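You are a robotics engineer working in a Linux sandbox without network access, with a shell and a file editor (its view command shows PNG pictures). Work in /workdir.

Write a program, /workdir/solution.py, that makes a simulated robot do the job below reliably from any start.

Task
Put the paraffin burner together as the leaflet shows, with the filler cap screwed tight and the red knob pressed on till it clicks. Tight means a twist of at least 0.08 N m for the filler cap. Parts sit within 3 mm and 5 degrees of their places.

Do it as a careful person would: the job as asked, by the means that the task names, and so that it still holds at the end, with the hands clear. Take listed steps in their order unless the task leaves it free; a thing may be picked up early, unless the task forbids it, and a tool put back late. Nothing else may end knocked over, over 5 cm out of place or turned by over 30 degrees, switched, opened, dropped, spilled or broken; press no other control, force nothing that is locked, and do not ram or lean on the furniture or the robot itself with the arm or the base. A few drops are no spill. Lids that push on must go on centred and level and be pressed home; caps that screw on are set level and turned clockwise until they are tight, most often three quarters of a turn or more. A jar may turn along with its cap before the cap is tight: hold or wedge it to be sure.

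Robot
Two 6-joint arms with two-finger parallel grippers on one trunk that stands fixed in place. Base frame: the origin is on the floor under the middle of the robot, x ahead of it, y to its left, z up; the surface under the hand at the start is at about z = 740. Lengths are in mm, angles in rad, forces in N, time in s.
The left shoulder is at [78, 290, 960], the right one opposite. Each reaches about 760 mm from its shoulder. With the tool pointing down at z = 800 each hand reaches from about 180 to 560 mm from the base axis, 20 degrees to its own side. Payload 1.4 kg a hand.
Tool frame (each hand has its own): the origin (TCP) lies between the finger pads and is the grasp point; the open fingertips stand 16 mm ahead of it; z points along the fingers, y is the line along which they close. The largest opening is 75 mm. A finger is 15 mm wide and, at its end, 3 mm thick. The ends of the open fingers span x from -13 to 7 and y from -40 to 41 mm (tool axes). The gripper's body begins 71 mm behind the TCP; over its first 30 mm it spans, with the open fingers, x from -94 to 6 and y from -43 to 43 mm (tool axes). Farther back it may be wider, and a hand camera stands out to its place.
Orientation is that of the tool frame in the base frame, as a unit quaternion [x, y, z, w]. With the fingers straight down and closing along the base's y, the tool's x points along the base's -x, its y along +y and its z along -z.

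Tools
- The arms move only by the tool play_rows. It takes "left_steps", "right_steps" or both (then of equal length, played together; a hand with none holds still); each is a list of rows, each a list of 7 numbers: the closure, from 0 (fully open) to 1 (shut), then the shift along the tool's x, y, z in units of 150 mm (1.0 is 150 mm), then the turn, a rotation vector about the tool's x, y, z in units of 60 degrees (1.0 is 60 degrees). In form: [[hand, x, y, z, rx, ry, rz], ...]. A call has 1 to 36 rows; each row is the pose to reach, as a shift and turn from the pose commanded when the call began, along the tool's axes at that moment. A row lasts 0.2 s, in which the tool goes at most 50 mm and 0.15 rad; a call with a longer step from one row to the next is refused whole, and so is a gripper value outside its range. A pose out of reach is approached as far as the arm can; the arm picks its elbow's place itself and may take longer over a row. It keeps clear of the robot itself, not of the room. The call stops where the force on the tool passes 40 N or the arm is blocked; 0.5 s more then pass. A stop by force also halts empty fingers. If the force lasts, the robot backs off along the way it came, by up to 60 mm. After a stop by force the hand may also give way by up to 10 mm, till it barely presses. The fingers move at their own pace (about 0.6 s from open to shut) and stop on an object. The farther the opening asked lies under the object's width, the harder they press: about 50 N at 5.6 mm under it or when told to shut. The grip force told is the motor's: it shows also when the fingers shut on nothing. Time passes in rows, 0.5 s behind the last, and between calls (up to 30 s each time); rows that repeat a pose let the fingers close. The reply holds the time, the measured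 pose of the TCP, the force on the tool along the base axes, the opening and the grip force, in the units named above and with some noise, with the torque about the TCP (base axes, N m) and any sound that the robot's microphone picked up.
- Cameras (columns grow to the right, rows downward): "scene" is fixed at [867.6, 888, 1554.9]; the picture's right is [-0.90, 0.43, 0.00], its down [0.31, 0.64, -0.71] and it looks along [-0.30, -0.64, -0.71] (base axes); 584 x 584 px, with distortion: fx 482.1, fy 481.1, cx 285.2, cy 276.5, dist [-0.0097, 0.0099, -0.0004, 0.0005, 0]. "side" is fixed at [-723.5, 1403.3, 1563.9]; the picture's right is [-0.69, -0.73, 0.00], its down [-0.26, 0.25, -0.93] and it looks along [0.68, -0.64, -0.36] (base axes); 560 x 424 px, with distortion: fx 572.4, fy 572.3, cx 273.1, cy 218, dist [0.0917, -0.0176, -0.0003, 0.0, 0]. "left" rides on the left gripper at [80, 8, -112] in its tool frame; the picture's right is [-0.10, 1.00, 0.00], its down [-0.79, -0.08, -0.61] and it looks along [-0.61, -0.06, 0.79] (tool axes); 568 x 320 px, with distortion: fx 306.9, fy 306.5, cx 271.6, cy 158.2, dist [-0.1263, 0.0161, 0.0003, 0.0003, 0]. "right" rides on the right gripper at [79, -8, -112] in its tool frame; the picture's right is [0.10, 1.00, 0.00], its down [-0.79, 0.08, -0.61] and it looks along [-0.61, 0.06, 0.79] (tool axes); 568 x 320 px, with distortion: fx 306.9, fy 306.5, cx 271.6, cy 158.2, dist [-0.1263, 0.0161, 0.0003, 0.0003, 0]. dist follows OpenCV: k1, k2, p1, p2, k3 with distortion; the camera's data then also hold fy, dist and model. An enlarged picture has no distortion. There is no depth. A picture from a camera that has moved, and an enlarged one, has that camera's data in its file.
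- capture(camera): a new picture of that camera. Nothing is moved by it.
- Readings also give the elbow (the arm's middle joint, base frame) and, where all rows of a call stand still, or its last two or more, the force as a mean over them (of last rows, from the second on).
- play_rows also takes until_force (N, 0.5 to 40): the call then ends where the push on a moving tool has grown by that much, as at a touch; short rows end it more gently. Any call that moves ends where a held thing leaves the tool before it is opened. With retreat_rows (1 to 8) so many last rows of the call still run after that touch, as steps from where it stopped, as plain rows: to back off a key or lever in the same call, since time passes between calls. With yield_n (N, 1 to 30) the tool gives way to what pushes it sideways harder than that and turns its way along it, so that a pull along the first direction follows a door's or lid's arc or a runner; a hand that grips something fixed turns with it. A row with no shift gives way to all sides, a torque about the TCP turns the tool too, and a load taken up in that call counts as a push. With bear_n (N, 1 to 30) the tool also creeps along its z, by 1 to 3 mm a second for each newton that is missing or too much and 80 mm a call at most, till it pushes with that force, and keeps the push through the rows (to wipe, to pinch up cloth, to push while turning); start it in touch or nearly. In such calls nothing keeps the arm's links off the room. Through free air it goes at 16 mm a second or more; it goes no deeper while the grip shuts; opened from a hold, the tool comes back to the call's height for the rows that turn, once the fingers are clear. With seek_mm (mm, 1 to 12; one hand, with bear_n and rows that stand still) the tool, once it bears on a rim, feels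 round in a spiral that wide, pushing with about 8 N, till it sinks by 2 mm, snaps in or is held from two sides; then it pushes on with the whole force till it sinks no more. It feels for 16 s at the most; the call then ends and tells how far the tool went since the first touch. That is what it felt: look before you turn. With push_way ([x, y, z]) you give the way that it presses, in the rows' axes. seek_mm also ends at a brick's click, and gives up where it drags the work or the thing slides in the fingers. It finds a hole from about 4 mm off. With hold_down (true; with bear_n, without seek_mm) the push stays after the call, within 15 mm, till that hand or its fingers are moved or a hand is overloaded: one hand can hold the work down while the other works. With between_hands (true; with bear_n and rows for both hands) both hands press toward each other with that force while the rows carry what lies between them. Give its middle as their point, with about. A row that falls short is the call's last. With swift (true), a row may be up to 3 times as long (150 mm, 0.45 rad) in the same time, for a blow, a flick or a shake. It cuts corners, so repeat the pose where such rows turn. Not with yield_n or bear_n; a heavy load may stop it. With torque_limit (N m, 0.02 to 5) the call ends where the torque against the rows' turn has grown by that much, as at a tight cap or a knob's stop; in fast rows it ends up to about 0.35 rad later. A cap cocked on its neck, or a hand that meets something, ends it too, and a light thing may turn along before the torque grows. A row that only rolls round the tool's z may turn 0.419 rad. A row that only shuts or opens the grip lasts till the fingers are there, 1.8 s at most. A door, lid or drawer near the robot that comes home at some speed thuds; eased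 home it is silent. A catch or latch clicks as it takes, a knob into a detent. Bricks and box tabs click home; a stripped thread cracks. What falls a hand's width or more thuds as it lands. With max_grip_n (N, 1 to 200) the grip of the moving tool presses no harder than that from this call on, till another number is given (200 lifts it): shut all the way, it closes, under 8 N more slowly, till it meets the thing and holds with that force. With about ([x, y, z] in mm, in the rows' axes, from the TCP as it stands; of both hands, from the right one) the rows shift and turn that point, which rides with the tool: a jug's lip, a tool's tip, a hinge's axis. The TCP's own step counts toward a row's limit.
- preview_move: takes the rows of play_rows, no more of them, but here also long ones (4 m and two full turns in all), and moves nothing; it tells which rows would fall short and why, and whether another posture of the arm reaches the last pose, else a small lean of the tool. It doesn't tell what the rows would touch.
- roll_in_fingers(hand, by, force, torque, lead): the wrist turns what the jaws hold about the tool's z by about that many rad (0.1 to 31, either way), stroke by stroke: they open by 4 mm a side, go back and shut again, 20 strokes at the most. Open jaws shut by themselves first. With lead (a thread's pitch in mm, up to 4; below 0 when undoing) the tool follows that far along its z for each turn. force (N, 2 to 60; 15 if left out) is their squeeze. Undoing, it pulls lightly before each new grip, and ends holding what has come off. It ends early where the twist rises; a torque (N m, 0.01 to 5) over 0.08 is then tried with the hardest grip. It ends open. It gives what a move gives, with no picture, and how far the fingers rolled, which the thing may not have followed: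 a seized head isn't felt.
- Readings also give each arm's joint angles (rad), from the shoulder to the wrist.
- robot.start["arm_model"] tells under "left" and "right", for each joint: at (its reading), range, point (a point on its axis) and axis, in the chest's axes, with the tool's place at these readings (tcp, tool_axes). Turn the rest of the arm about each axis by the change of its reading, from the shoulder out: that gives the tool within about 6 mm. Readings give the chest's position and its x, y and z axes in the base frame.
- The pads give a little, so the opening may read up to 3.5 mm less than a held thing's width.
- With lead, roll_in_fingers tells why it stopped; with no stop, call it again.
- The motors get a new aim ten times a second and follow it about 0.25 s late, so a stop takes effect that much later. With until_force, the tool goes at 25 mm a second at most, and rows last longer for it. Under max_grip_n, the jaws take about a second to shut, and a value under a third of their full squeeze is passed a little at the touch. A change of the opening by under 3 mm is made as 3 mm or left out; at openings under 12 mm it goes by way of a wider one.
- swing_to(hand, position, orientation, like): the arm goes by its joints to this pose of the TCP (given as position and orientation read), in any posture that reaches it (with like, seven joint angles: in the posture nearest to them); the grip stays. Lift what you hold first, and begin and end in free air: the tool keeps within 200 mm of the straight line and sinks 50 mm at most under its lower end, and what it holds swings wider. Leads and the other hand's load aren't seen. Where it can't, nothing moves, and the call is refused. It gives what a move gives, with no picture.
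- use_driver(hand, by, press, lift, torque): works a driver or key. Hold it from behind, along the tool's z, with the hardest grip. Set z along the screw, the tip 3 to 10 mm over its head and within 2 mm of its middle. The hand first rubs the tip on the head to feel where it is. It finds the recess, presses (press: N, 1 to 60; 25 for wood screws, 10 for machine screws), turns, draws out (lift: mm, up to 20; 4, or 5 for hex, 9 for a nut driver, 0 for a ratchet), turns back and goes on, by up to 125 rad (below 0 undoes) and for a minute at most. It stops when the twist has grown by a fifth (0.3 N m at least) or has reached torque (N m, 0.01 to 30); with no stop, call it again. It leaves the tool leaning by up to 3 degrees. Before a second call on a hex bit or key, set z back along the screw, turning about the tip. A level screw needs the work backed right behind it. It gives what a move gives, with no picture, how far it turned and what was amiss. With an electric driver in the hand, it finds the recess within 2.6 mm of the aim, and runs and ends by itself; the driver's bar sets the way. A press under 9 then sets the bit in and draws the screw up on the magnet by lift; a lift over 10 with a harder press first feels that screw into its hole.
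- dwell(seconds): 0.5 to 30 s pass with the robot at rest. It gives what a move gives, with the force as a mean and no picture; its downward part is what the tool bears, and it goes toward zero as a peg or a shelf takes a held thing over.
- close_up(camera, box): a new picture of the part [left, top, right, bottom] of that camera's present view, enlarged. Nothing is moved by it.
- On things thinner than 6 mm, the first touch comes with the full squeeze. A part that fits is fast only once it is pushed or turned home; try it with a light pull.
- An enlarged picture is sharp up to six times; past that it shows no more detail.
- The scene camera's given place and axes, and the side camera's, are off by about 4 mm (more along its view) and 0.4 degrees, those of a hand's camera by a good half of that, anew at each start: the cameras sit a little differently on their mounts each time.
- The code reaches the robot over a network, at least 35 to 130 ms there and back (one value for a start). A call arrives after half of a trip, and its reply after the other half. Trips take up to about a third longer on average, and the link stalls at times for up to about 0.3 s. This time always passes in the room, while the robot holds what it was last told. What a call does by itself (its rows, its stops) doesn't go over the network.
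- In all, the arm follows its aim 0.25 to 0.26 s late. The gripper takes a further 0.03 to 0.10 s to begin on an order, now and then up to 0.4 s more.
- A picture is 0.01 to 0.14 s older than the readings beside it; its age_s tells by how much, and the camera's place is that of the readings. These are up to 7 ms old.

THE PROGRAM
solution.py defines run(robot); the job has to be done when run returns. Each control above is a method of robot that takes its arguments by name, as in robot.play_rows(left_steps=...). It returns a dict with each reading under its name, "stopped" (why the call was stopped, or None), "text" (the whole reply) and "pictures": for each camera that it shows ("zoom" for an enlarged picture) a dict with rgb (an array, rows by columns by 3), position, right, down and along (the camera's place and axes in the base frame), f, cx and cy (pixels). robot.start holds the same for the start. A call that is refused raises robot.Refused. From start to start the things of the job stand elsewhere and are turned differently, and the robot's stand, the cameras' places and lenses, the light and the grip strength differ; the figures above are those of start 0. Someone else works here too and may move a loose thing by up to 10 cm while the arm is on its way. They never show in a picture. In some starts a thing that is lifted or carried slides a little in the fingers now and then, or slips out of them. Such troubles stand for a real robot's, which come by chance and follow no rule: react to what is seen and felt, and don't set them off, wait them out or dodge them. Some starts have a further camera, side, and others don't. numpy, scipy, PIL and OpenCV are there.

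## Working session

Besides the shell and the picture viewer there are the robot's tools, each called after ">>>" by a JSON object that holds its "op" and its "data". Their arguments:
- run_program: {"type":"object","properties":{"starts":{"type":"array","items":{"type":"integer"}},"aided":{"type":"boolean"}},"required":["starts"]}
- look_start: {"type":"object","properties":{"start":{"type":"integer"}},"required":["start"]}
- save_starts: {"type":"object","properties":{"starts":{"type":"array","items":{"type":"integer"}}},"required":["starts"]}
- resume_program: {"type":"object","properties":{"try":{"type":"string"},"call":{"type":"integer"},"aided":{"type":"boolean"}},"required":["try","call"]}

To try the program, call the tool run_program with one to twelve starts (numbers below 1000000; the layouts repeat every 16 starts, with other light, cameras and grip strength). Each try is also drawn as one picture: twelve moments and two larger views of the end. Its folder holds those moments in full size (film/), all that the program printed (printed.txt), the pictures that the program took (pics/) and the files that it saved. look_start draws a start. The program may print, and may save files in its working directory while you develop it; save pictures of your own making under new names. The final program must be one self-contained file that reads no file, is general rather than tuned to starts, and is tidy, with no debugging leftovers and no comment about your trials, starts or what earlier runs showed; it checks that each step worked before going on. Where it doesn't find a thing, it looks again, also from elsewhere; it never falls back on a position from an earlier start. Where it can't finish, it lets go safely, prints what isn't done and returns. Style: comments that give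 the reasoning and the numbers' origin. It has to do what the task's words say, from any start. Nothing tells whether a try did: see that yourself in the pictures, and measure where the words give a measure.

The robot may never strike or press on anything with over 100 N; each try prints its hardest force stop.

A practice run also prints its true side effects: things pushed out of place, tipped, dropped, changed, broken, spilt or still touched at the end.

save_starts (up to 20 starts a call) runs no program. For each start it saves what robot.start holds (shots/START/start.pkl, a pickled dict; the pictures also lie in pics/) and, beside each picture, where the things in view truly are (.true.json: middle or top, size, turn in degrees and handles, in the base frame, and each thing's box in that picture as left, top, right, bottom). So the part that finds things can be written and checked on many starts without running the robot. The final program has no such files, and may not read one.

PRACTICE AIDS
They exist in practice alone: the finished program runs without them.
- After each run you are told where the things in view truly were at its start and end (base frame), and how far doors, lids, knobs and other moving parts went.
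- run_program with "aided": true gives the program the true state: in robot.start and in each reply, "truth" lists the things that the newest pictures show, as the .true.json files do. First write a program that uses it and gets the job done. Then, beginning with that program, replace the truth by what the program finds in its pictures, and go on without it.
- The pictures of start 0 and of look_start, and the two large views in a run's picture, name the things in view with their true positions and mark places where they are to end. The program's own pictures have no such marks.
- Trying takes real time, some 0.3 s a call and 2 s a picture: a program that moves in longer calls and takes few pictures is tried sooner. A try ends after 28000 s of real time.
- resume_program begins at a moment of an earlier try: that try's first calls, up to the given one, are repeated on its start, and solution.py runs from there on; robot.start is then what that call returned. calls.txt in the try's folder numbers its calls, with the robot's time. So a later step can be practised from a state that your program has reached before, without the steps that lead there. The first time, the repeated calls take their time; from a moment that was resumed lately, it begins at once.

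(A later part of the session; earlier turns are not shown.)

```bash
cd /workdir && cat src/a_kin.py src/b_vis.py
```

```text
import copy
import functools

import cv2
import numpy as np
from scipy.sparse.csgraph import dijkstra
from scipy.spatial import ConvexHull
from scipy.spatial.distance import cdist
from scipy.spatial.transform import Rotation

TABLE = 740.0
UP = np.array([0.0, 0.0, 1.0])


class Trouble(Exception):
    """A step didn't work out; the text says why."""


# ---------------------------------------------------------------- geometry

def unit(v):
    v = np.asarray(v, float)
    return v / np.linalg.norm(v, axis=-1, keepdims=True)


def rot(v):
    return cv2.Rodrigues(np.asarray(v, float).reshape(3, 1))[0]


def rotvec(R):
    return Rotation.from_matrix(R).as_rotvec()


def pose(p=(0, 0, 0), R=None):
    T = np.eye(4)
    T[:3, 3] = p
    if R is not None:
        T[:3, :3] = R
    return T


def inv(T):
    return pose(-T[:3, :3].T @ T[:3, 3], T[:3, :3].T)


def apply(T, points):
    return np.asarray(points, float) @ T[:3, :3].T + T[:3, 3]


def yawed(angle):
    return rot([0, 0, angle])


def heading_of(v):
    return np.arctan2(v[1], v[0])


def wrap(angle, period=2 * np.pi):
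    return (angle + period / 2) % period - period / 2


def tool_axes(heading, pitch):
    """Fingers closing level, leaning out by pitch toward heading; the camera is on the near side."""
    return yawed(heading) @ rot([0, np.pi - pitch, 0])


def pitch_of(T):
    return np.arctan2(-T[2, 0], -T[2, 2])


def facing(T):
    """The heading that a tool leans toward."""
    return heading_of(T[:, 1]) - np.pi / 2


def raised(T, height):
    return pose(UP * height) @ T


def lean_of(T):
    """How far a thing has fallen over about its own y; 0 if it stands, or would come to stand when let go of."""
    lean = np.arctan2(-T[2, 0], T[2, 2])
    return lean * (abs(lean) > 0.6)


def level(T):
    return pose(T[:3, 3], yawed(facing(T)) @ rot([0, lean_of(T), 0]))


def about(point, R):
    return pose(point - R @ point, R)


# Link lengths, from robot.start["arm_model"] turned back to zero readings.
SHOULDER_Z, SHOULDER_OUT = 960.0, 20.0
UPPER_ARM, FOREARM, FOREARM_BEND = 264.0, np.hypot(245.0, 60.0), np.arctan2(60.0, 245.0)
WRIST_LINK, HAND_LENGTH, HAND_OFFSET = 74.0, 166.3, 44.0
LIMITS = np.array([[-2.583, 3.019], [-1.536, 2.059], [0.035, 3.054], [-1.536, 1.536], [0.035, 3.107], [-2.059, 2.059]])


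class Chain:
    """Kinematics of one arm; side is +1 for the left and -1 for the right."""

    def __init__(self, side):
        self.side = side
        self.base = np.array([60.0, 300.0 * side, SHOULDER_Z])
        self.flange = np.array([[1.0, 0, 0], [0, 0, -side], [0, side, 0]])

    def frames(self, q):
        """Tool pose, and a point and the axis of each joint."""
        s = self.side
        steps = [((0, 0, 0), (0, 0, -s)), ((SHOULDER_OUT, 0, 0), (0, 1, 0)), ((0, 0, UPPER_ARM), (0, 1, 0)),
                 ((-60.0, 0, 245.0), (0, 1, 0)), ((0, 0, WRIST_LINK), (-s, 0, 0)), ((0, 0, 0), (0, 1, 0))]
        p, R, points, axes = self.base, np.eye(3), [], []
        for (offset, axis), angle in zip(steps, q):
            p = p + R @ offset
            points.append(p)
            axes.append(R @ axis)
            R = R @ rot(np.multiply(axis, angle))
        R = R @ self.flange
        return pose(p + R @ [HAND_OFFSET, 0, HAND_LENGTH], R), np.array(points), np.array(axes)

    def tool(self, q):
        return self.frames(q)[0]

    def skeleton(self, q):
        """Tool pose, and the places of shoulder, elbow, both wrist joints and the motor that stands out from the second."""
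        T, points, axes = self.frames(q)
        return T, [*points[1:5], points[4] + 68 * self.side * axes[4]]

    def joints(self, T):
        """Elbow-up joint angles for a tool pose, or None when the arm is too short."""
        s, R = self.side, T[:3, :3]
        w = T[:3, 3] - R @ [HAND_OFFSET, 0, HAND_LENGTH] - self.base
        heading = heading_of(w)
        R = yawed(-heading) @ R
        q5 = np.arccos(np.clip(-s * R[1, 2], -1, 1))
        lean = np.arctan2(R[0, 2], R[2, 2]) % (2 * np.pi)
        rest = rot([s * q5, 0, 0]) @ rot([0, -lean, 0]) @ R @ self.flange.T
        out = np.hypot(w[0], w[1]) - SHOULDER_OUT - WRIST_LINK * np.sin(lean)
        up = w[2] - WRIST_LINK * np.cos(lean)
        c = (out ** 2 + up ** 2 - UPPER_ARM ** 2 - FOREARM ** 2) / (2 * UPPER_ARM * FOREARM)
        if abs(c) > 1:
            return None
        bend = np.arccos(c)
        q2 = np.arctan2(out, up) - np.arctan2(FOREARM * np.sin(bend), UPPER_ARM + FOREARM * c)
        q3 = bend + FOREARM_BEND
        return np.array([-s * heading, q2, q3, wrap(lean - q2 - q3), q5, np.arctan2(rest[0, 2], rest[0, 0])])


# ---------------------------------------------------------------- shapes

class Shape:
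    """A rigid set of turned bodies and blocks, with just enough to predict its edges and to keep clear of it."""

    def __init__(self, rings=(), circles=(), walls=(), lines=(), solids=()):
        self.rings = np.reshape(rings, (-1, 6))       # x, y, inner r, outer r, z0, z1: what hides things
        self.circles = np.reshape(circles, (-1, 4))   # x, y, z, r: creases that show as edges
        self.walls = np.reshape(walls, (-1, 5))       # x, y, r, z0, z1: cylinders that show an outline
        self.lines = np.reshape(lines, (-1, 6))       # both ends of a straight crease
        self.solids = np.reshape(solids, (-1, 7))     # middle, half sides and rounding of upright boxes

    def __add__(self, other):
        return Shape(*(np.vstack(pair) for pair in zip(vars(self).values(), vars(other).values())))

    def at(self, x=0.0, y=0.0, z=0.0):
        return Shape(self.rings + [x, y, 0, 0, z, z], self.circles + [x, y, z, 0],
                     self.walls + [x, y, 0, z, z], self.lines + [x, y, z, x, y, z], self.solids + [x, y, z, 0, 0, 0, 0])

    def boxes(self):
        """The corners of a box round each solid."""
        signs = np.array([(x, y, z) for x in (-1, 1) for y in (-1, 1) for z in (-1, 1)])
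        return self.solids[:, None, :3] + signs * (self.solids[:, 3:6] + self.solids[:, 6:] * [1, 1, 0])[:, None]

    def distance(self, points):
        """From each point to the nearest solid; negative inside."""
        d = np.abs(points[:, None] - self.solids[:, :3]) - self.solids[:, 3:6]
        out = np.hypot(np.maximum(d[..., 0], 0), np.maximum(d[..., 1], 0)) - self.solids[:, 6]
        inside = np.minimum(np.maximum(out, d[..., 2]), 0)
        return (np.hypot(np.maximum(out, 0), np.maximum(d[..., 2], 0)) + inside).min(1)

    def hides(self, points, eye, shrink=0.25):
        """Which points lie behind one of the rings, seen from eye."""
        if not len(self.rings):
            return np.zeros(len(points), bool)
        x, y, inner, outer, z0, z1 = self.rings.T[:, :, None]
        d = eye - points
        dz = np.where(np.abs(d[:, 2]) < 1e-6, 1e-6, d[:, 2])
        ta, tb = (z0 + shrink - points[:, 2]) / dz, (z1 - shrink - points[:, 2]) / dz
        t0, t1 = np.maximum(np.minimum(ta, tb), 0), np.minimum(np.maximum(ta, tb), 1)
        px, py = points[:, 0] - x, points[:, 1] - y

        def radius(t):
            return np.hypot(px + t * d[:, 0], py + t * d[:, 1])
        nearest = np.clip(-(px * d[:, 0] + py * d[:, 1]) / (d[:, 0] ** 2 + d[:, 1] ** 2 + 1e-9), t0, t1)
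        farthest = np.maximum(radius(t0), radius(t1))
        return ((t1 > t0) & (radius(nearest) < outer - shrink) & (farthest > inner + shrink)).any(0)

    def samples(self, eye, spacing):
        """Points along all edges, as seen from eye, and their tangents."""
        out = []
        for x, y, z, r in self.circles:
            n = int(np.clip(6.3 * r / spacing, 12, 120))
            a = (np.arange(n) + 0.5) * 2 * np.pi / n
            c, s = np.cos(a), np.sin(a)
            out.append((np.c_[x + r * c, y + r * s, np.full(n, z)], np.c_[-s, c, 0 * a]))
        straight = list(self.lines)
        for x, y, r, z0, z1 in self.walls:
            toward, half = np.arctan2(eye[1] - y, eye[0] - x), np.arccos(min(r / np.hypot(eye[0] - x, eye[1] - y), 1))
            for a in (toward - half, toward + half):
                straight.append([x + r * np.cos(a), y + r * np.sin(a), z0, x + r * np.cos(a), y + r * np.sin(a), z1])
        for line in np.reshape(straight, (-1, 2, 3)):
            n = int(np.linalg.norm(line[1] - line[0]) / spacing) + 1
            t = (np.arange(n)[:, None] + 0.5) / n
            out.append((line[0] + t * (line[1] - line[0]), np.tile(unit(line[1] - line[0]), (n, 1))))
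        return np.vstack([p for p, _ in out]), np.vstack([t for _, t in out])


def turned(levels, creases):
    """A turned body from its levels (z, bore radius, outer radius), foot first, and its creases (z, r)."""
    rings, walls, solids = [], [], []
    for (z0, in0, out0), (z1, in1, out1) in zip(levels, levels[1:]):
        if z1 > z0:
            n = 1 if (in0, out0) == (in1, out1) else int(np.ceil((z1 - z0) / 2))
            for k in range(n):
                t = np.array([k, k + 1]) / n
                bore = max(in0 + t * (in1 - in0))
                rings.append([0, 0, bore or -1, min(out0 + t * (out1 - out0)), *(z0 + t * (z1 - z0))])
            if out0 == out1 and z1 - z0 > 3:
                walls.append([0, 0, out0, z0 + 0.5, z1 - 0.5])
            solids.append([0, 0, (z0 + z1) / 2, 0, 0, (z1 - z0) / 2, max(out0, out1)])
    return Shape(rings, [(0, 0, z, r) for z, r in creases], walls, solids=solids)


def block(low, high):
    return Shape(solids=np.r_[np.add(low, high) / 2, np.subtract(high, low) / 2, 0])


# ---------------------------------------------------------------- pictures

class View:
    """One picture with its camera; T is the camera's pose in the frame that things are sought in."""

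    def __init__(self, picture, frame=np.eye(4)):
        axes = np.c_[picture["right"], picture["down"], picture["along"]]
        self.T = inv(frame) @ pose(picture["position"], Rotation.from_matrix(axes).as_matrix())
        self.f = np.array([picture["f"], picture.get("fy", picture["f"])])
        self.c = np.array([picture["cx"], picture["cy"]])
        self.rgb = np.ascontiguousarray(picture["rgb"])
        if "dist" in picture:
            K = np.array([[self.f[0], 0, self.c[0]], [0, self.f[1], self.c[1]], [0, 0, 1]])
            self.rgb = cv2.undistort(self.rgb, K, np.asarray(picture["dist"], float))
        self.size = np.array(self.rgb.shape[1::-1])
        self.free = np.ones(self.rgb.shape[:2], np.uint8)
        self.hiders = {}
        self.cache = {}

    def project(self, points):
        """Pixels and depths of points given in the frame."""
        p = (np.asarray(points, float) - self.T[:3, 3]) @ self.T[:3, :3]
        return p[..., :2] / np.maximum(p[..., 2:], 1.0) * self.f + self.c, p[..., 2]

    def ray(self, uv):
        xy = (np.asarray(uv, float) - self.c) / self.f
        return unit(np.concatenate([xy, np.ones_like(xy[..., :1])], -1)) @ self.T[:3, :3].T

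    def at_height(self, uv, z):
        d = self.ray(uv)
        return self.T[:3, 3] + d * ((z - self.T[2, 3]) / d[..., 2:])

    def sees(self, uv, border=2):
        ok = ((uv >= border) & (uv <= self.size - 1 - border)).all(-1)
        ij = np.clip(np.round(uv).astype(int), 0, self.size - 1)
        return ok & (self.free[ij[..., 1], ij[..., 0]] > 0)

    def shows(self, point, beyond=0.0):
        """Whether a point is in the picture, or less than so many mm beyond its sides."""
        uv, depth = self.project(point)
        return depth > 60 and (np.abs(uv - self.size / 2) < self.size / 2 + beyond * self.f / depth).all()

    def unhidden(self, points):
        """Which points no known thing stands in front of."""
        keep = np.ones(len(points), bool)
        for thing, P in self.hiders.items():
            keep[keep] = ~thing.shape.hides(apply(inv(P), points[keep]), apply(inv(P), self.T[:3, 3]), -1.0)
        return keep

    def colours(self, points):
        """Logarithms of the colours at those points that show."""
        uv, depth = self.project(points)
        keep = self.sees(uv) & (depth > 20)
        if keep.any():
            keep[keep] = self.unhidden(points[keep])
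        return np.log(self.rgb[tuple(uv[keep].round().astype(int).T[::-1])] + 10.0)

    def mask(self, corners, grow=0.0):
        """Leave out the part of the picture that a convex body covers, and grow mm more."""
        ahead = self.project(corners)[1] - 25
        cuts = [a + (b - a) * s / (s - t) for a, s in zip(corners, ahead) for b, t in zip(corners, ahead) if s > 0 > t]
        if ahead.max() > 0:
            uv, depth = self.project(np.vstack([corners[ahead > 0]] + cuts))
            hull = cv2.convexHull(uv.astype(np.int32))
            cv2.fillConvexPoly(self.free, hull, 0)
            cv2.polylines(self.free, [hull], True, 0, int(np.clip(2 * grow * self.f[0] / depth.mean(), 1, 200)))

    def green(self):
        """The same view with only what is green in it: green is about 1.6 times red on the tank, 0.9 on the table."""
        view, image = copy.copy(self), np.log(cv2.GaussianBlur(self.rgb, (0, 0), 1.0) + 10.0)
        view.rgb, view.cache = 200 * np.clip((image[..., 1] - image[..., 0] - 0.1) / 0.15, 0, 1)[..., None] * np.ones(3), {}
        return view

    def slopes(self, shrink, blur):
        """Colour gradients at a reduced size, in units of the faintest step that stands out from the grain.

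        They are taken of the logarithm, so that dim and bright light give the same contrast.
        """
        w, h = self.size // shrink
        image = np.log(self.rgb[:h * shrink, :w * shrink].astype(np.float32) + 30)
        image = cv2.GaussianBlur(cv2.resize(image, (w, h), interpolation=cv2.INTER_AREA), (0, 0), blur)
        gx, gy = (cv2.Sobel(image, cv2.CV_32F, *d, scale=max(blur, 0.8) * 2.5 / 8) for d in ((1, 0), (0, 1)))
        faint = float(np.clip(3.5 * np.percentile(np.linalg.norm(gx[::3, ::3], axis=2), 30), 0.025, 0.06))
        return gx / faint, gy / faint

    def edge_maps(self, shrink):
        """Edge strength in eight directions, less what clutter gives in any direction; ninth, where the view is free.

        They are kept in hundredths, as bytes, since a search needs those of many pictures.
        """
        if shrink not in self.cache:
            gx, gy = self.slopes(shrink, 0.4)
            free = cv2.resize(self.free, gx.shape[1::-1], interpolation=cv2.INTER_NEAREST)
            slope = [np.linalg.norm(gx * np.cos(a) + gy * np.sin(a), axis=2) for a in np.arange(8, dtype=np.float32) * np.pi / 8]
            maps = [cv2.GaussianBlur(clarity(slope[k] / 1.5, slope[k - 4] / 1.5), (0, 0), 0.6) for k in range(8)]
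            clutter = cv2.GaussianBlur(np.mean(maps, 0), (0, 0), 2.5)
            maps = np.round(100 * np.array([(m - clutter) * free for m in maps] + [free])).astype(np.int8)
            self.cache[shrink] = np.pad(maps, ((0, 0), (1, 1), (1, 1)))
        return self.cache[shrink]

    def edges(self, shape, T, spacing, beyond=False):
        """A shape's edge points that show (or lie beyond the picture): in its frame, in pixels, and their normals."""
        eye = apply(inv(T), self.T[:3, 3])
        points, tangents = shape.samples(eye, spacing)
        uv, depth = self.project(apply(T, points))
        keep = (self.sees(uv) | beyond) & (depth > 20)
        keep[keep] = ~shape.hides(points[keep], eye)
        keep[keep] = self.unhidden(apply(T, points[keep]))
        points, uv = points[keep], uv[keep]
        along = self.project(apply(T, points + 0.1 * tangents[keep]))[0] - uv
        return points, uv, unit(along[:, ::-1] * [1, -1] + 1e-12)


def clarity(across, along):
    """0 to 1: how clearly there is an edge in the expected direction, from the slopes across and along it."""
    step = np.maximum(across - 1.5 * along, 0)
    return step ** 2 / (step ** 2 + 1)


def find_edges(view, uv, normal, reach):
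    """Offset of the nearest clear edge along each normal, within reach pixels, and its weight."""
    blur = 1.0 if reach < 5 else 1.5 if reach < 12 else 2.5
    step = blur / 2
    offsets = np.arange(-int(reach / step) - 1, int(reach / step) + 2) * step
    grid = uv[:, None] + offsets[None, :, None] * normal[:, None]
    # The mean of three places along the edge has less grain.
    beside = 2 * blur * normal[:, None, ::-1] * [1, -1]
    gx, gy = (np.mean([cv2.remap(g, (grid + k * beside).astype(np.float32), None, cv2.INTER_CUBIC) for k in (-1, 0, 1)], 0)
              for g in view.slopes(1, blur))
    nx, ny = normal.T[:, :, None, None]
    across, along = np.linalg.norm(gx * nx + gy * ny, axis=2) * view.sees(grid, 1), np.linalg.norm(gx * ny - gy * nx, axis=2)
    left, mid, right = across[:, :-2], across[:, 1:-1], across[:, 2:]
    weight = clarity(mid, along[:, 1:-1]) * ((mid >= left) & (mid > right) & (left * right > 0))
    best = np.argmax(weight * np.exp(-2 * (offsets[1:-1] / reach) ** 2), 1)
    left, mid, right, weight = (a[np.arange(len(uv)), best] for a in (left, mid, right, weight))
    peak = np.clip(0.5 * (left - right) / np.minimum(left - 2 * mid + right, -1e-9), -1, 1)
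    return offsets[1:-1][best] + step * peak, weight


def moved(T, twist):
    """T after a shift and a turn, both along its own axes."""
    return T @ pose(twist[:3], rot(twist[3:]))


def twist_between(A, B):
    D = inv(A) @ B
    return np.r_[D[:3, 3], rotvec(D[:3, :3])]


def spread(shift, tilt, spin, pivot=(0, 0, 0), axes=np.eye(3)):
    """Covariance of a pose from its doubts along these axes of its frame: in mm at the pivot, in degrees about x, y and z."""
    lever = np.kron(np.eye(2), axes)
    lever[:3, 3:] = np.cross(np.eye(3), pivot) @ axes
    doubts = np.r_[np.broadcast_to(shift, 3), np.radians(np.r_[np.broadcast_to(tilt, 2), spin])]
    return (lever * doubts ** 2) @ lever.T


class Fit:
    def __init__(self, T, support=0.0, count=0, cov=None):
        self.T, self.support, self.count, self.cov = T, support, count, cov


def refine(views, shape, T, expected, cov, reaches=(1.5, 1.0, 0.6, 0.6), spacing=2.0):
    """Pull the shape's edges onto the picture's, within a shrinking reach (mm); expected and cov are the prior."""
    prior = np.linalg.inv(cov)
    for reach in reaches:
        found = []
        for view in views:
            points, uv, normal = view.edges(shape, T, spacing)
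            if len(points):
                depth = view.project(apply(T, points))[1]
                pixels = max(reach * view.f[0] / np.median(depth), 2.0)
                offset, weight = find_edges(view, uv, normal, pixels)
                found.append((view, points, uv + offset[:, None] * normal, normal, weight, pixels))
        if not found:
            return Fit(T)
        for _ in range(3):
            H, g, hits = prior.copy(), prior @ twist_between(T, expected), []
            for view, points, target, normal, weight, pixels in found:
                uv, depth = view.project(apply(T, points))
                miss = ((target - uv) * normal).sum(1)
                n = normal * view.f / depth[:, None]
                pull = np.c_[n, -(n * (uv - view.c) / view.f).sum(1)] @ view.T[:3, :3].T @ T[:3, :3]
                J = np.c_[pull, np.cross(points, pull)]
                hits.append(weight / (1 + (miss / (0.4 * pixels)) ** 2) ** 2)
                w = hits[-1] / pixels ** 2
                H += J.T @ (J * w[:, None])
                g += J.T @ (w * miss)
            T = moved(T, np.linalg.solve(H, g))
    hits = np.concatenate(hits)
    return Fit(T, float(hits.mean()), len(hits), np.linalg.inv(H))


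def scan(views, shape, T, shifts, grain):
    """For each shift of T, how well the shape's edges lie on those of the pictures, to within about grain mm."""
    total, seen, count = np.zeros(len(shifts)), np.zeros(len(shifts)), 1
    for view in views:
        points, _, normal = view.edges(shape, T, 3 * grain, beyond=True)
        if len(points):
            keep = np.linspace(0, len(points) - 1, min(len(points), 300)).astype(int)
            p = apply(inv(view.T) @ T, points[keep]).astype(np.float32)
            shrink = max(1, int(round(grain * view.f[0] / np.median(p[:, 2]))))
            maps = view.edge_maps(shrink)
            x, y, z = p.T[:, None] + (shifts @ view.T[:3, :3]).astype(np.float32).T[:, :, None]
            u, v = (np.clip((a / np.maximum(z, 1) * float(f) + float(c + 0.5)) / shrink + 1, 0, n - 1).astype(np.int32)
                    for a, f, c, n in zip((x, y), view.f, view.c, maps.shape[:0:-1]))
            direction = np.round(heading_of(normal[keep].T) * 8 / np.pi).astype(int) % 8
            total += maps[direction, v, u].sum(1)
            seen += maps[8, v, u].sum(1)
            count = max(count, len(keep))
    return total / (seen + 100 * count)    # as if one more view had shown nothing: that tells against what is barely seen


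def lattice(reach, grain):
    """Points grain apart in an ellipsoid with these half axes."""
    reach = np.broadcast_to(reach, 3)
    axes = [np.arange(-int(r / grain), int(r / grain) + 1) * grain for r in reach]
    points = np.stack(np.meshgrid(*axes), -1).reshape(-1, 3)
    return points[np.linalg.norm(points / np.maximum(reach, 1e-6), axis=1) < 1.15]


def peaks(scores, points, apart, count):
    """Indices of the best scores whose points are apart from each other."""
    found, scores = [], scores.copy()
    while len(found) < count and scores.max() > 0:
        found.append(np.argmax(scores))
        scores[np.linalg.norm(points - points[found[-1]], axis=1) < apart] = 0
    return found


def locate(views, shape, T, reach, cov, variants=(np.eye(4),), grain=0.8, tries=3, axes=np.eye(3)):
    """The best fit of a shape within reach mm (along these axes of its frame) of T, or of one of these variants of T."""
    shifts, found = lattice(reach, grain) @ (T[:3, :3] @ axes).T, []
    for V in variants:
        scores = scan(views, shape, T @ V, shifts, grain)
        found += [(scores[k], pose(shifts[k]) @ T @ V) for k in peaks(scores, shifts, 3 * grain, tries)]
    found.sort(key=lambda guess: -guess[0])
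    reaches = [r for r in (6.0, 4.0, 2.5) if r <= 2 * grain] + [1.5, 1.0, 0.6, 0.6]
    fits = [refine(views, shape, G, T, cov, reaches) for _, G in found[:tries]]
    return max(fits, key=lambda fit: fit.support, default=Fit(T))


def tint(views, shape, T, floor):
    """A shape's colour against that of the table round it, as logarithms: brightness, red and blue less green."""
    circle = np.c_[np.cos(np.arange(16) * np.pi / 8), np.sin(np.arange(16) * np.pi / 8), np.zeros(16)]
    core = apply(T, np.vstack([[x, y, z] + circle * (max(inner, 0) + outer) / 2 for x, y, inner, outer, z0, z1 in shape.rings
                               for z in np.linspace(z0, z1, int((z1 - z0) * outer / 150) + 3)[1:-1]]))
    middle = core.mean(0)
    table = [*middle[:2], floor] + circle * (1.5 * np.linalg.norm(core - middle, axis=1).max() + 15)
    pairs = [(view.colours(core), view.colours(table)) for view in views if view.shows(middle, 60)]
    colours = [np.median(own, 0) - np.median(ground, 0) for own, ground in pairs if len(own) > len(core) / 3 and len(ground) > 3]
    red, green, blue = np.median(colours, 0) if colours else np.full(3, np.nan)
    return np.array([(red + green + blue) / 3, red - green, blue - green])


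def sweep(views, shape, centre, reach, grain, variants=(np.eye(4),)):
    """Poses that suit a shape on the level of centre and within reach mm of it, each after its score.

    A shape looks much the same anywhere in a tile of 30 grains, so its edges are worked out once for each tile.
    """
    shifts = np.stack(np.meshgrid(*[np.arange(-15, 16) * grain] * 2, [0]), -1).reshape(-1, 3)
    found = []
    for tile in centre + lattice([reach + 10, reach + 10, 0], 30 * grain):
        near = [view for view in views if view.shows(tile + 20 * UP, 23 * grain)]
        for V in variants if near else ():
            scores = scan(near, shape, pose(tile) @ V, shifts, grain)
            found += [(scores[k], pose(tile + shifts[k]) @ V) for k in peaks(scores, shifts, 7 * grain, 2)]
    return found


def best_apart(found, apart, count, middle=(0, 0, 0)):
    """The best of some scored poses whose middles are apart from each other."""
    scores, places = np.array([0.0] + [s for s, _ in found]), np.array([np.zeros(3)] + [apply(T, middle) for _, T in found])
    return [found[k - 1] for k in peaks(scores, places, apart, count)]
```

```bash
cd /workdir && cat src/c_parts.py
```

```text
# ---------------------------------------------------------------- the burner
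# All sizes were measured in enlarged pictures; z counts from each thing's foot.

def around(radius, degrees):
    return radius * np.array([np.cos(np.radians(degrees)), np.sin(np.radians(degrees))])


def tube(bore, radius, height):
    return turned([(0, bore, radius), (height, bore, radius)], [(0, bore), (0, radius), (height - 0.3, radius), (height, bore)])


def button(bore, radius, height, chamfer):
    return turned([(0, bore, radius), (12, bore, radius), (12, 0, radius), (height - chamfer, 0, radius), (height, 0, radius - chamfer)],
                  [(0, bore), (0, radius), (height - chamfer, radius), (height, radius - chamfer)])


def slab(x0, x1, y, z0, z1, degrees=0):
    """The top and upright edges of a block that spans x0 to x1 and -y to y, turned about z."""
    corners = apply(pose(R=yawed(np.radians(degrees))), [(x0, -y, z1), (x1, -y, z1), (x1, y, z1), (x0, y, z1)])
    return Shape(lines=[np.r_[a, b] for a, b in zip(corners, np.roll(corners, 1, 0))]
                 + [np.r_[a, a[:2], z0] for a in corners])


SOCKETS = [around(74.0, a) for a in (60, 180, 300)]
NECK, SPINDLE = around(62.0, 240), around(62.0, 0)
FINS = (0, 120, 240)
TANK_BODY = turned([(4, 0, 89.4), (44.8, 0, 89.4), (55, 0, 85.9)], [(44.8, 89.4), (55, 85.9)])
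WICK_TUBE = turned([(55, 0, 15.1), (94, 0, 15.1), (95, 0, 11.3), (100.9, 0, 11.3), (103, 0, 9.6)],
                   [(55, 15.1), (93.8, 15.1), (100.9, 11.3), (103, 7.6)])
SOCKET = turned([(55, 6.8, 10.9), (77.4, 6.8, 10.9), (78.9, 8.1, 10.9)], [(55, 10.9), (78.9, 10.9), (77.4, 6.8)])
FILLER_NECK = turned([(55, 0, 12), (67.3, 0, 12), (69, 0, 10.3)], [(55, 12), (67.3, 12), (69.1, 8.8)]).at(*NECK)
KNOB_SPINDLE = turned([(55, 0, 8), (61, 0, 8), (61, 0, 3), (72.3, 0, 3)], [(55, 8), (61, 8), (71.8, 3)]).at(*SPINDLE)
TANK = sum((SOCKET.at(*s) for s in SOCKETS), TANK_BODY + WICK_TUBE + FILLER_NECK + KNOB_SPINDLE)

# For a first, rough search: what is round, with the soft edge at the foot.
TANK_ROUGH = TANK_BODY + WICK_TUBE + Shape(circles=(0, 0, 3, 89.4))

KNOB, CAP = button(3.3, 12.9, 19.0, 2.0), button(13.3, 15.8, 18.2, 1.5)
WICK = turned([(0, 15.4, 19), (44, 15.4, 19)], [(0, 15.4), (0, 19), (22, 19), (43.8, 19), (43.8, 15.4)])
COLLAR = turned([(0, 19.5, 29.8), (22, 19.5, 29.8), (22, 19.5, 26.4), (27, 19.5, 26.4), (28, 19.5, 25.4),
                 (28, 19.5, 22.1), (35, 19.5, 22.1), (36, 19.5, 21.1)],
                [(0, 19.5), (0, 29.8), (22, 29.8), (22, 26.4), (27, 26.4), (28, 22.1), (35, 22.1), (36.2, 19.5)])
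NARROW, WIDE, JACKET = tube(12.5, 14.7, 66.0), tube(23.4, 25.4, 80.4), tube(27.6, 29.8, 80.0)
SPREADER = turned([(0, 0, 9), (2, 0, 11.3), (10, 0, 11.3), (10, 0, 20), (12.1, 0, 20), (13, 0, 19), (13, 0, 7),
                   (26.5, 0, 7), (28, 0, 5.5)], [(10, 20), (12.1, 20), (13, 7), (26.5, 7)])
LEG = turned([(0, 0, 6.4), (125, 0, 6.4), (125, 0, 3.4), (135, 0, 3.4), (138, 0, 1.6)],
             [(0.5, 6.4), (125, 6.4), (125, 3.4), (137.5, 1.6)])
STAND_RINGS = sum((turned([(0, a, b), (5.1, a, b)], [(0, a), (0, b), (5.1, a), (5.1, b)]) for a, b in ((45.9, 63.8), (84, 93.7))),
                  Shape())
STAND = sum([turned([(0, 3.7, 11.4), (6.2, 3.7, 11.4)], [(6.2, 3.7), (6.2, 11.4)]).at(*s) for s in SOCKETS]
            + [slab(36.7, 93.1, 2.7, 5.1, 24.7, a) for a in FINS]
            + [Shape(solids=(*around(r, a), 15, 0, 0, 10, 2.7)) for a in FINS for r in (39, 52, 65, 78, 91)], STAND_RINGS)
SLOTS = [np.array([x, 0, 10.0]) for x in (-50, 0, 50)]      # where the legs stand in their holder
HOLDER = (slab(-78, 78, 28, 0, 32) + Shape(lines=slab(-78, 78, 28, 0, 0).lines[:4]) + block((-78, -28, 0), (78, 28, 32))
          + Shape(rings=[(x, 0, -1, 28, 0, 32) for x in (-50, -25, 0, 25, 50)]))

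# The leans (degrees) at which a fallen part can come to rest, from its outline. The tubes are alike at both ends.
RESTS = {KNOB: (90, 180), CAP: (90, 180), WICK: (90, 180), COLLAR: (90, 122, 180), SPREADER: (42, 132, 180),
         NARROW: (90,), WIDE: (90,), JACKET: (90,), LEG: (90,)}

# The leaflet leans back by 30 degrees on its prop.
PAGE = np.array([(-210, -96, 1), (210, -96, 1), (210, 57, 265), (-210, 57, 265)], float)
LEAFLET = sum((block((-210, -96 + 0.58 * z, 0), (210, 96, z + 15)) for z in range(0, 265, 15)),
              Shape(lines=np.c_[PAGE, np.roll(PAGE, 1, 0)]))
# In the base frame: the plate that the arms stand on, their feet and the pole between them.
TRUNK = block((-85, -432, 805), (165, 432, 860)) + Shape(solids=[(60, 300, 910, 0, 0, 50, 56), (60, -300, 910, 0, 0, 50, 56),
                                                                 (0, 0, 1200, 0, 0, 400, 25)])
```

```bash
cd /workdir && cat src/g_eyes.py
```

```text
# ---------------------------------------------------------------- looking

def spins(step, span=np.pi):
    return [pose(R=yawed(a)) for a in np.arange(-int(span / step), int(span / step) + 1) * step]


def pallor(view, T):
    """How much brighter a wick's cloth half is than its metal half, as a logarithm: about 0.2 the right way up."""
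    halves = [np.array([[*around(19, a), z + start] for a in range(0, 360, 10) for z in (4, 9, 14, 19)]) for start in (0, 22)]
    metal, cloth = (view.colours(apply(T, half[~WICK.hides(half, apply(inv(T), view.T[:3, 3]))])) for half in halves)
    return np.median(cloth) - np.median(metal) if len(metal) and len(cloth) else 0.0


def make_parts():
    """The parts in the leaflet's order."""
    return [Part("knob", KNOB, (-0.55, 0.88, 0.05), (*SPINDLE, 61), 72.3, (0, 0, 11.5, 25.8), (0, 0, 8.5, 25.8)),
            Part("filler cap", CAP, (-0.8, -0.05, 0.15), (*NECK, 57), 69, (0, 0, 11, 31.6), (0, 0, 8, 31.6)),
            Part("wick", WICK, (-0.25, 0, 0), (0, 0, 55), 94, (0, 0, 30, 38)),
            Part("collar", COLLAR, (-0.72, 0.11, -0.5), (0, 0, 55), 99, (0, 0, 13, 59.6)),
            Part("narrow tube", NARROW, (-0.65, 0.06, 0), (0, 0, 95), 103, (0, 0, 48, 29.4)),
            Part("wide tube", WIDE, (-0.35, 0, 0.02), (0, 0, 83), 91, (0, 0, 62, 50.8)),
            Part("jacket", JACKET, (-1.1, -0.02, 0.09), (0, 0, 77), 163, (0, 0, 62, 59.6)),
            Part("spreader", SPREADER, (-0.55, 0.03, 0.08), (0, 0, 151), 161, (0, 0, 23.5, 14), (0, 0, 11, 40)),
            *[Part("leg", LEG, (-0.2, 0, 0), (*socket, 55), 79, (0, 0, 106, 12.8)) for socket in SOCKETS],
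            Part("pot stand", STAND, (-1.08, -0.03, 0.11), (0, 0, 180), 193, (48, 0, 15, 5.3))]


class Lookout:
    """Both arms with what they know of the table: travelling and looking."""
    # Where each hand looks for things, as heading (outward) and distance from its base; the later laps only if need be.
    LAPS = [{"left": [(-0.6, 400), (0.1, 400), (0.8, 400)], "right": [(-0.65, 400), (-0.1, 400)]},
            {"left": [(1.5, 420), (1.5, 150), (0.7, 200), (-0.2, 200)], "right": [(-0.5, 240), (-0.1, 600), (-0.6, 640)]},
            {"left": [(-0.6, 650), (0.0, 650), (0.6, 620), (2.1, 330)], "right": [(0.1, 300), (-1.0, 450)]}]
    TANK_SUPPORT = 0.28       # 0.32 to 0.6 of its edges fit where it is, up to 0.22 elsewhere
    SUPPORT = 0.32            # for the other things, 0.4 to 0.8 and up to 0.25

    def __init__(self, robot):
        self.robot, self.calibration = robot, Calibration()
        self.arms = [Arm(robot, name, self.calibration) for name in ("left", "right")]
        self.tank, self.leaflet, self.parts = Thing("tank", TANK), Thing("leaflet", LEAFLET), make_parts()
        self.holder = Thing("leg holder", HOLDER, (-0.2, 0.1, -0.13))
        self.legs = [part for part in self.parts if part.shape is LEG]
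        for leg, slot in zip(self.legs, SLOTS):
            leg.slot, leg.missing = slot, False       # they are found with their holder
        self.room = Room(self.arms, [self.tank, self.leaflet, self.holder] + self.parts)
        self.album = []       # wide views of the table, for a search

    def look(self, arm, points=None, border=8.0, sought=()):
        """A view from a hand, with both hands masked and all things but those sought known to hide what is behind them."""
        view, other = arm.picture(points, border), self.room.other(arm)
        joints, ball = other.chain.skeleton(other.q)[1], 40 * unit(lattice(1.8, 1) + 1e-6)
        for corners in [*TRUNK.boxes()] + [np.vstack([a + ball, b + ball]) for a, b in zip(joints, joints[1:])]:
            view.mask(corners)
        for each in self.arms:
            for hull in hand_hulls(each.width)[:-2 if each is arm else None]:
                view.mask(apply(each.T, hull), 2.0 if each is arm else 3.0)
            if each.load and each.load not in sought:
                view.hiders[each.load] = each.T @ each.hold
        view.hiders.update({thing: thing.T for thing in self.room.things if thing.T is not None and thing not in sought})
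        return view

    def park(self, arm, room_left=lambda q: 99):
        """Out of the way, high by its own shoulder: ahead of it, or as far to its side as leaves the other arm room."""
        headings = arm.chain.side * np.array([0.1, 0.5, 0.9, 1.3])
        places = [pose(arm.chain.base + yawed(h) @ [out, 0, up], tool_axes(h, pitch))
                  for h in headings for out, up, pitch in ((235, 65, 0.15), (215, 130, 0.4))]
        places = [T for T in places if self.room.gaps(arm, [arm.joints(T)], arm.body()).min() > self.room.CLEARANCE]
        places.sort(key=lambda T: -min(room_left(arm.joints(T)), 70))
        return any(self.travel(arm, T, polite=False) for T in places[:3])

    def travel(self, arm, goal, opening=None, polite=True):
        """Go to a pose by a free way; the other arm makes room if need be. False if there is no way."""
        if arm.margin(goal) < 0.01:
            return False
        other, q = self.room.other(arm), arm.joints(goal)
        body = arm.body() if opening is None else np.vstack([arm.body(), arm.body(opening)])

        def room_left(other_q):
            return self.room.gaps(arm, [q], body, other_q=other_q)[-1, 0]
        # The last try goes at half the speed, and so can pass things at half the distance.
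        for apart, pace in ((40, 1.0), (10, 1.0), (10, 0.5)) if polite else ((10, 1.0),):
            arm.sync()
            way = self.room.route(arm, goal, body, pace * self.room.CLEARANCE) if room_left(other.q) > apart else None
            if way:
                arm.opening = arm.opening if opening is None else opening
                if arm.play(arm.steps(way, 30 * pace)):
                    return True
                if arm.stop != "out of reach":
                    raise Trouble("the %s arm was stopped on its way: %s" % (arm.name, arm.stop))
            if apart > 10 and not other.load:
                self.park(other, room_left)
        return False

    def face(self, arm, point, swing, pitch, distance, skip=()):
        """Bring a hand's camera to see a point, as nearly as can be at this swing, pitch and distance."""
        choices = np.stack(np.meshgrid(np.arange(-6, 7) * 0.2, np.arange(-2, 8) * 0.15, np.arange(150, 700, 35)), -1).reshape(-1, 3)
        cost = np.linalg.norm((choices - [swing, pitch, distance]) / [0.5, 0.3, 90], axis=1)
        body, lens, tries = arm.body(), arm.mount()[:3, 3], 0
        for s, p, d in choices[np.argsort(cost)]:
            R = tool_axes(arm.bearing(point) + s, p)
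            # 24 degrees off the tool's axis is the middle of what the fingers leave free.
            T = pose(point - R @ (lens + d * np.array([-np.sin(0.42), 0, np.cos(0.42)])), R)
            if (arm.margin(T) > 0.08 and arm.joints(T)[2] > BENT and self.room.gaps(arm, [arm.joints(T)], body).min() > 30
                    and self.room.in_sight(arm, apply(T, lens), point, skip)):
                tries += 1
                if self.travel(arm, T, None if arm.load else OPEN, polite=False):
                    return True
                if tries > 4:
                    break
        return False

    def face_table(self, arm, heading, distance):
        point = np.r_[arm.chain.base[:2] + distance * yawed(heading * arm.chain.side)[:2, 0], TABLE + 20]
        return self.face(arm, point, 0, 0.15, 450, self.room.things)

    def spot_tank(self, arm, centre, reach):
        """Seek the tank within reach mm of centre, with no trust in the calibration; a view of it and its fit there.

        Its creases are faint and the pot stand's rings look much like them, so its green outline is sought first.
        """
        heights = [pose(z * UP) for z in (-40, -20, 0, 20, 40)]
        found = sweep([self.look(arm, sought=self.room.things).green()], TANK_ROUGH, np.r_[centre[:2], TABLE], reach, 3.0, heights)
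        for _, T in best_apart(found, 120, 2):
            view = self.look(arm, apply(T, Thing("", TANK).corners), 25, self.room.things)
            green, away = view.green(), T[:3, 3] - view.T[:3, 3]
            variants = [pose(s * away, rot(w)) for s in (-0.1, 0, 0.1) for w in lattice([0.09, 0.09, 0], 0.05)]
            T = locate([green], TANK_ROUGH, pose(T[:3, 3]), 24, spread(20, 4, 0.01), variants, 3.0, 4).T
            tilts = [about(55 * UP, rot(w)) for w in lattice([0.05, 0.05, 0], 0.05)]
            fit = locate([view], self.tank.shape, T, 6, spread(20, 4, 10), [a @ b for a in tilts for b in spins(0.07)], 3.0, 4)
            note("spot tank", [view], [(TANK, fit.T)], fit.support, fit.count)
            if fit.support > self.TANK_SUPPORT and fit.count > 150:
                return view, fit
        return None, None

    def sight_tank(self, arm):
        """Measure the tank from where a hand is, for the calibration; also where it has been moved to."""
        known, fit = self.tank.T is not None, None
        if known and self.calibration.count(arm):
            view = self.look(arm, self.tank.outline(self.tank.T), 30, [self.tank])
            fit = locate([view], self.tank.shape, self.tank.T, 27, spread(30, 5, 10), spins(0.05, 0.06), 3.0)
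            note("cal", [view], [(TANK, fit.T)], fit.support, fit.count)
        if not (fit and fit.support > self.TANK_SUPPORT and fit.count > 150):
            view, fit = self.spot_tank(arm, *((self.tank.T[:3, 3], 220) if known else (arm.T[:3, 3], 650)))
        if fit:
            # The sockets look the same from three sides; only neck and spindle tell these apart.
            fit = max((refine([view], self.tank.shape, fit.T @ V, fit.T @ V, spread(20, 4, 10)) for V in spins(2 * np.pi / 3)),
                      key=lambda each: (each.support - 0.3) * each.count)
        if not (fit and self.calibration.update(arm, inv(view.T) @ fit.T, fit.cov)):
            return False
        self.tank.T, self.tank.missing = self.calibration.tank(), False
        DBG.setdefault('sightings', []).append((arm.name, arm.readings, arm.seat, inv(view.T) @ fit.T, fit.cov))
        self.room.claim(self.tank.outline(self.tank.T))
        say("tank", self.tank.T[:3, 3], heading_of(self.tank.T[:, 0]), self.calibration.places, self.calibration.cost)
        return True

    def calibrate(self):
        """Each hand sees the tank from several sides; that gives its joints' offsets."""
        self.room.floor = TABLE + 150     # over the legs, the tallest parts, for as long as nothing is known
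        if not any(self.sight_tank(arm) for arm in self.arms):
            places = [(arm, place) for lap in self.LAPS for arm in self.arms for place in lap[arm.name]]
            if not any(self.face_table(arm, *place) and self.sight_tank(arm) for arm, place in places):
                raise Trouble("the tank is nowhere to be seen")
        for arm in self.arms:
            for view in ((0, 0.3, 290), (0.8, 0.2, 290), (0, 0.75, 380), (-0.8, 0.2, 290), (0, -0.1, 260)):
                if self.face(arm, apply(self.tank.T, [0, 0, 60]), *view, [self.tank]) and self.sight_tank(arm):
                    self.album.append(self.look(arm))
            self.park(arm)

    @staticmethod
    def match(view, thing, T, reach, turn, either_end=False):
        """The best fit of a thing that rests on the table within reach mm and turn rad of T."""
        lean, grain = lean_of(T), np.clip(reach / 15, 0.8, 1.5)
        axes, pivot, eye = rot([0, -lean, 0]), thing.middle * bool(lean), apply(inv(T), view.T[:3, 3])
        free = thing.round and abs(T[2, 2]) > 0.9       # a turn wouldn't show
        turns = [about(pivot, axes @ V[:3, :3] @ axes.T) for V in spins(grain / min(thing.size, 50), 0 if free else turn)]
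        variants = [pose(eye * nearer) @ V for nearer in (-0.025, 0, 0.025) for V in turns]
        if either_end:
            variants += [V @ pose(R=yawed(np.pi)) for V in variants]
        tilt = [0.3, 3.0] if lean and not free else 1.0 if thing.shape is LEG else 0.3
        cov = spread([reach, reach, 3.0], tilt, 0.01 if free else 20 + 57 * turn, pivot, axes)
        fit = locate([view], thing.shape, T, [reach, reach, 0], cov, variants, grain, 5, axes)
        return fit if fit.count >= 30 else Fit(T)

    def measure(self, arm, thing, T, reach, turn=0.06, hidden=None):
        """A thing's pose within reach mm and turn rad of T; None if it isn't there, hidden if that place can't be seen."""
        inside = [leg for leg in self.legs if thing is self.holder and leg.slot is not None]
        whole = Thing(thing.name, sum((LEG.at(*leg.slot) for leg in inside), thing.shape))
        view = self.look(arm, whole.outline(T), reach + 4, [thing] + inside)
        if len(view.edges(whole.shape, T, 2.0)[0]) < 45:
            note("hidden " + thing.name, [view], [(whole.shape, T)])
            return hidden
        fit = self.match(view, whole, T, reach, turn, 0 < len(inside) < 3)
        note("see " + thing.name, [view], [(whole.shape, fit.T)], fit.support, fit.count, thing.unlike([view], fit.T), fit.T[:3, 3] - T[:3, 3], reach)
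        if fit.support < self.SUPPORT * thing.crisp:
            return None
        return fit.T if thing.shape is LEG and not lean_of(T) else level(fit.T)

    def how_it_lies(self, arm, part, point):
        """The pose of a part that may have tumbled, near a point that the hand faces; None if it isn't there.

        Its outline is much the same end for end, so that is settled by two more looks from the sides.
        """
        ground = pose([*point[:2], self.calibration.table])
        views = [self.look(arm, [point], part.size + 25, [part])]
        fits = [self.match(views[0], part, ground @ V @ part.rest(lean), 25, np.pi / 5) for lean in part.leans
                for V in spins(2 * np.pi / 5, np.pi * (0 < lean < 3))]
        best = max(fits, key=lambda fit: fit.support)
        note("lies " + part.name, views, [(part.shape, best.T)], best.support, np.degrees(lean_of(best.T)), part.unlike(views, best.T), np.array([f.support for f in fits]))
        if best.support < self.SUPPORT:
            return None
        views += [self.look(arm, part.outline(best.T), 12, [part]) for swing in (1.0, -1.0)
                  if self.face(arm, apply(best.T, part.middle), swing, 0.4, 220 + part.size)]
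        poses = [level(best.T), level(best.T) @ about(part.middle, rot([0, np.pi, 0]))]
        poses = [T for T in poses if np.abs(part.leans - abs(lean_of(T))).min() < 0.3]
        fits = [[self.match(view, part, T, 5, 0.06) for view in views] for T in poses]
        scores = [np.mean([fit.support + 0.5 * pallor(view, fit.T) * (part.shape is WICK) for view, fit in zip(views, each)]) for each in fits]
        for each in fits: note("ends " + part.name, views, [(part.shape, each[1 % len(each)].T)], np.array([f.support for f in each]), np.array(scores))
        return poses[np.argmax(scores)] if max(scores, default=0) > self.SUPPORT else None

    def found(self, thing, T):
        thing.T = raised(T, self.calibration.table + thing.rest(lean_of(T))[2, 3] - T[2, 3])
        thing.missing, thing.fallen = False, bool(lean_of(T))
        self.room.claim(thing.outline(T))
        for leg in self.legs:
            if thing is self.holder and leg.slot is not None:
                leg.T = thing.T @ pose(leg.slot)

    def brush_up(self):
        """Bring the album up to date with the calibration and with what is known to stand in front of what."""
        for view in self.album:
            view.T, view.cache = view.arm.camera(view.readings), {}
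            view.hiders.update({thing: thing.T for thing in self.room.things if thing.T is not None})
            if self.leaflet.T is not None:
                view.mask(apply(self.leaflet.T, PAGE), 3.0)

    def find_leaflet(self):
        """It faces the robot from behind the tank; it is only sought so as not to be knocked over."""
        centre = self.tank.T[:3, 3]
        variants = [pose(R=yawed(heading_of(centre) - np.pi / 2)) @ V for V in spins(0.08, 0.9)]
        found = [guess for guess in best_apart(sweep(self.album, LEAFLET, centre, 500, 8.0, variants), 100, 20)
                 if self.room.vacant(self.leaflet, guess[1])]
        fits = [(score, refine(self.album, LEAFLET, T, T, spread([15, 15, 1], 0.1, 4), (12, 8, 5, 3, 2), 6.0)) for score, T in found[:4]]
        score, fit = max(fits, key=lambda pair: pair[0] + pair[1].support, default=(0, Fit(None)))
        say("leaflet", [(round(s, 2), round(f.support, 2), f.T[:2, 3].round()) for s, f in fits])
        if score + fit.support > 0.5:
            self.leaflet.T, self.leaflet.missing = level(fit.T), False
            note("leaflet", sorted(self.album, key=lambda v: -len(v.edges(LEAFLET, fit.T, 6.0)[0]))[:2], [(LEAFLET, fit.T)])

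    def find(self, thing, centre, reach):
        """Seek a thing in the album, by its edges and its colour; make sure of it from close by."""
        ways = [V @ thing.rest(lean) for lean in thing.leans for V in spins(min(6 / thing.size, 0.5), np.pi * (0 < lean < 3))]
        shape, grain, variants = {STAND: (STAND_RINGS, 4.0, ways), HOLDER: (HOLDER, 5.0, spins(0.2, 1.5))}.get(
            thing.shape, (thing.shape, 3.0, ways))
        found = sweep(self.album, shape, np.r_[centre[:2], self.calibration.table], reach, grain, variants)
        found = [(score - 0.06 * thing.unlike(self.album, T), T) for score, T in best_apart(found, 8 * grain, 100, thing.middle)
                 if self.room.vacant(thing, T)]
        for score, T in best_apart(found, 30, 4, thing.middle):
            point = apply(T, thing.middle)
            arms = sorted(self.arms, key=lambda arm: np.linalg.norm(point - arm.chain.base) + 1000 * bool(arm.load))
            say("guess", thing.name, score, point[:2], np.degrees(lean_of(T)))
            for arm in arms:
                if self.face(arm, point, 0, 0.3, 300 + thing.size):
                    T = (self.how_it_lies(arm, thing, point) if len(thing.leans) > 1 else
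                         self.measure(arm, thing, T, 30, 0.3 if thing is self.holder else np.pi / 3))
                    if T is not None and self.room.vacant(thing, T):
                        return self.found(thing, T)
                    break

    def search(self):
        """Find all that is missing: round where it last was, then all over the table."""
        order = sorted([self.holder] + self.parts, key=lambda thing: -thing.size)     # small ones may pass for bits of large ones
        self.room.floor = self.calibration.table + 150
        for thing in order:
            if thing.missing and thing.last is not None:
                for arm in self.arms:
                    for swing in (-0.6, 0, 0.6) if np.linalg.norm(thing.last - arm.chain.base) < 850 else ():
                        if self.face(arm, thing.last, swing, 0.2, 420, self.room.things):
                            self.album.append(self.look(arm))
                    self.park(arm)
                self.brush_up()
                self.find(thing, thing.last, 260)      # what falls can bounce that far
            thing.last = None
        for lap in self.LAPS:
            if any(thing.missing for thing in order):
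                for arm in self.arms:
                    self.album += [self.look(arm) for place in lap[arm.name] if self.face_table(arm, *place)]
                    self.park(arm)
                if self.leaflet.missing:
                    self.brush_up()
                    self.find_leaflet()
                for thing in order:
                    if thing.missing:
                        self.brush_up()
                        self.find(thing, [350, 150], 750)
        self.room.floor, self.album = self.calibration.table, []
```

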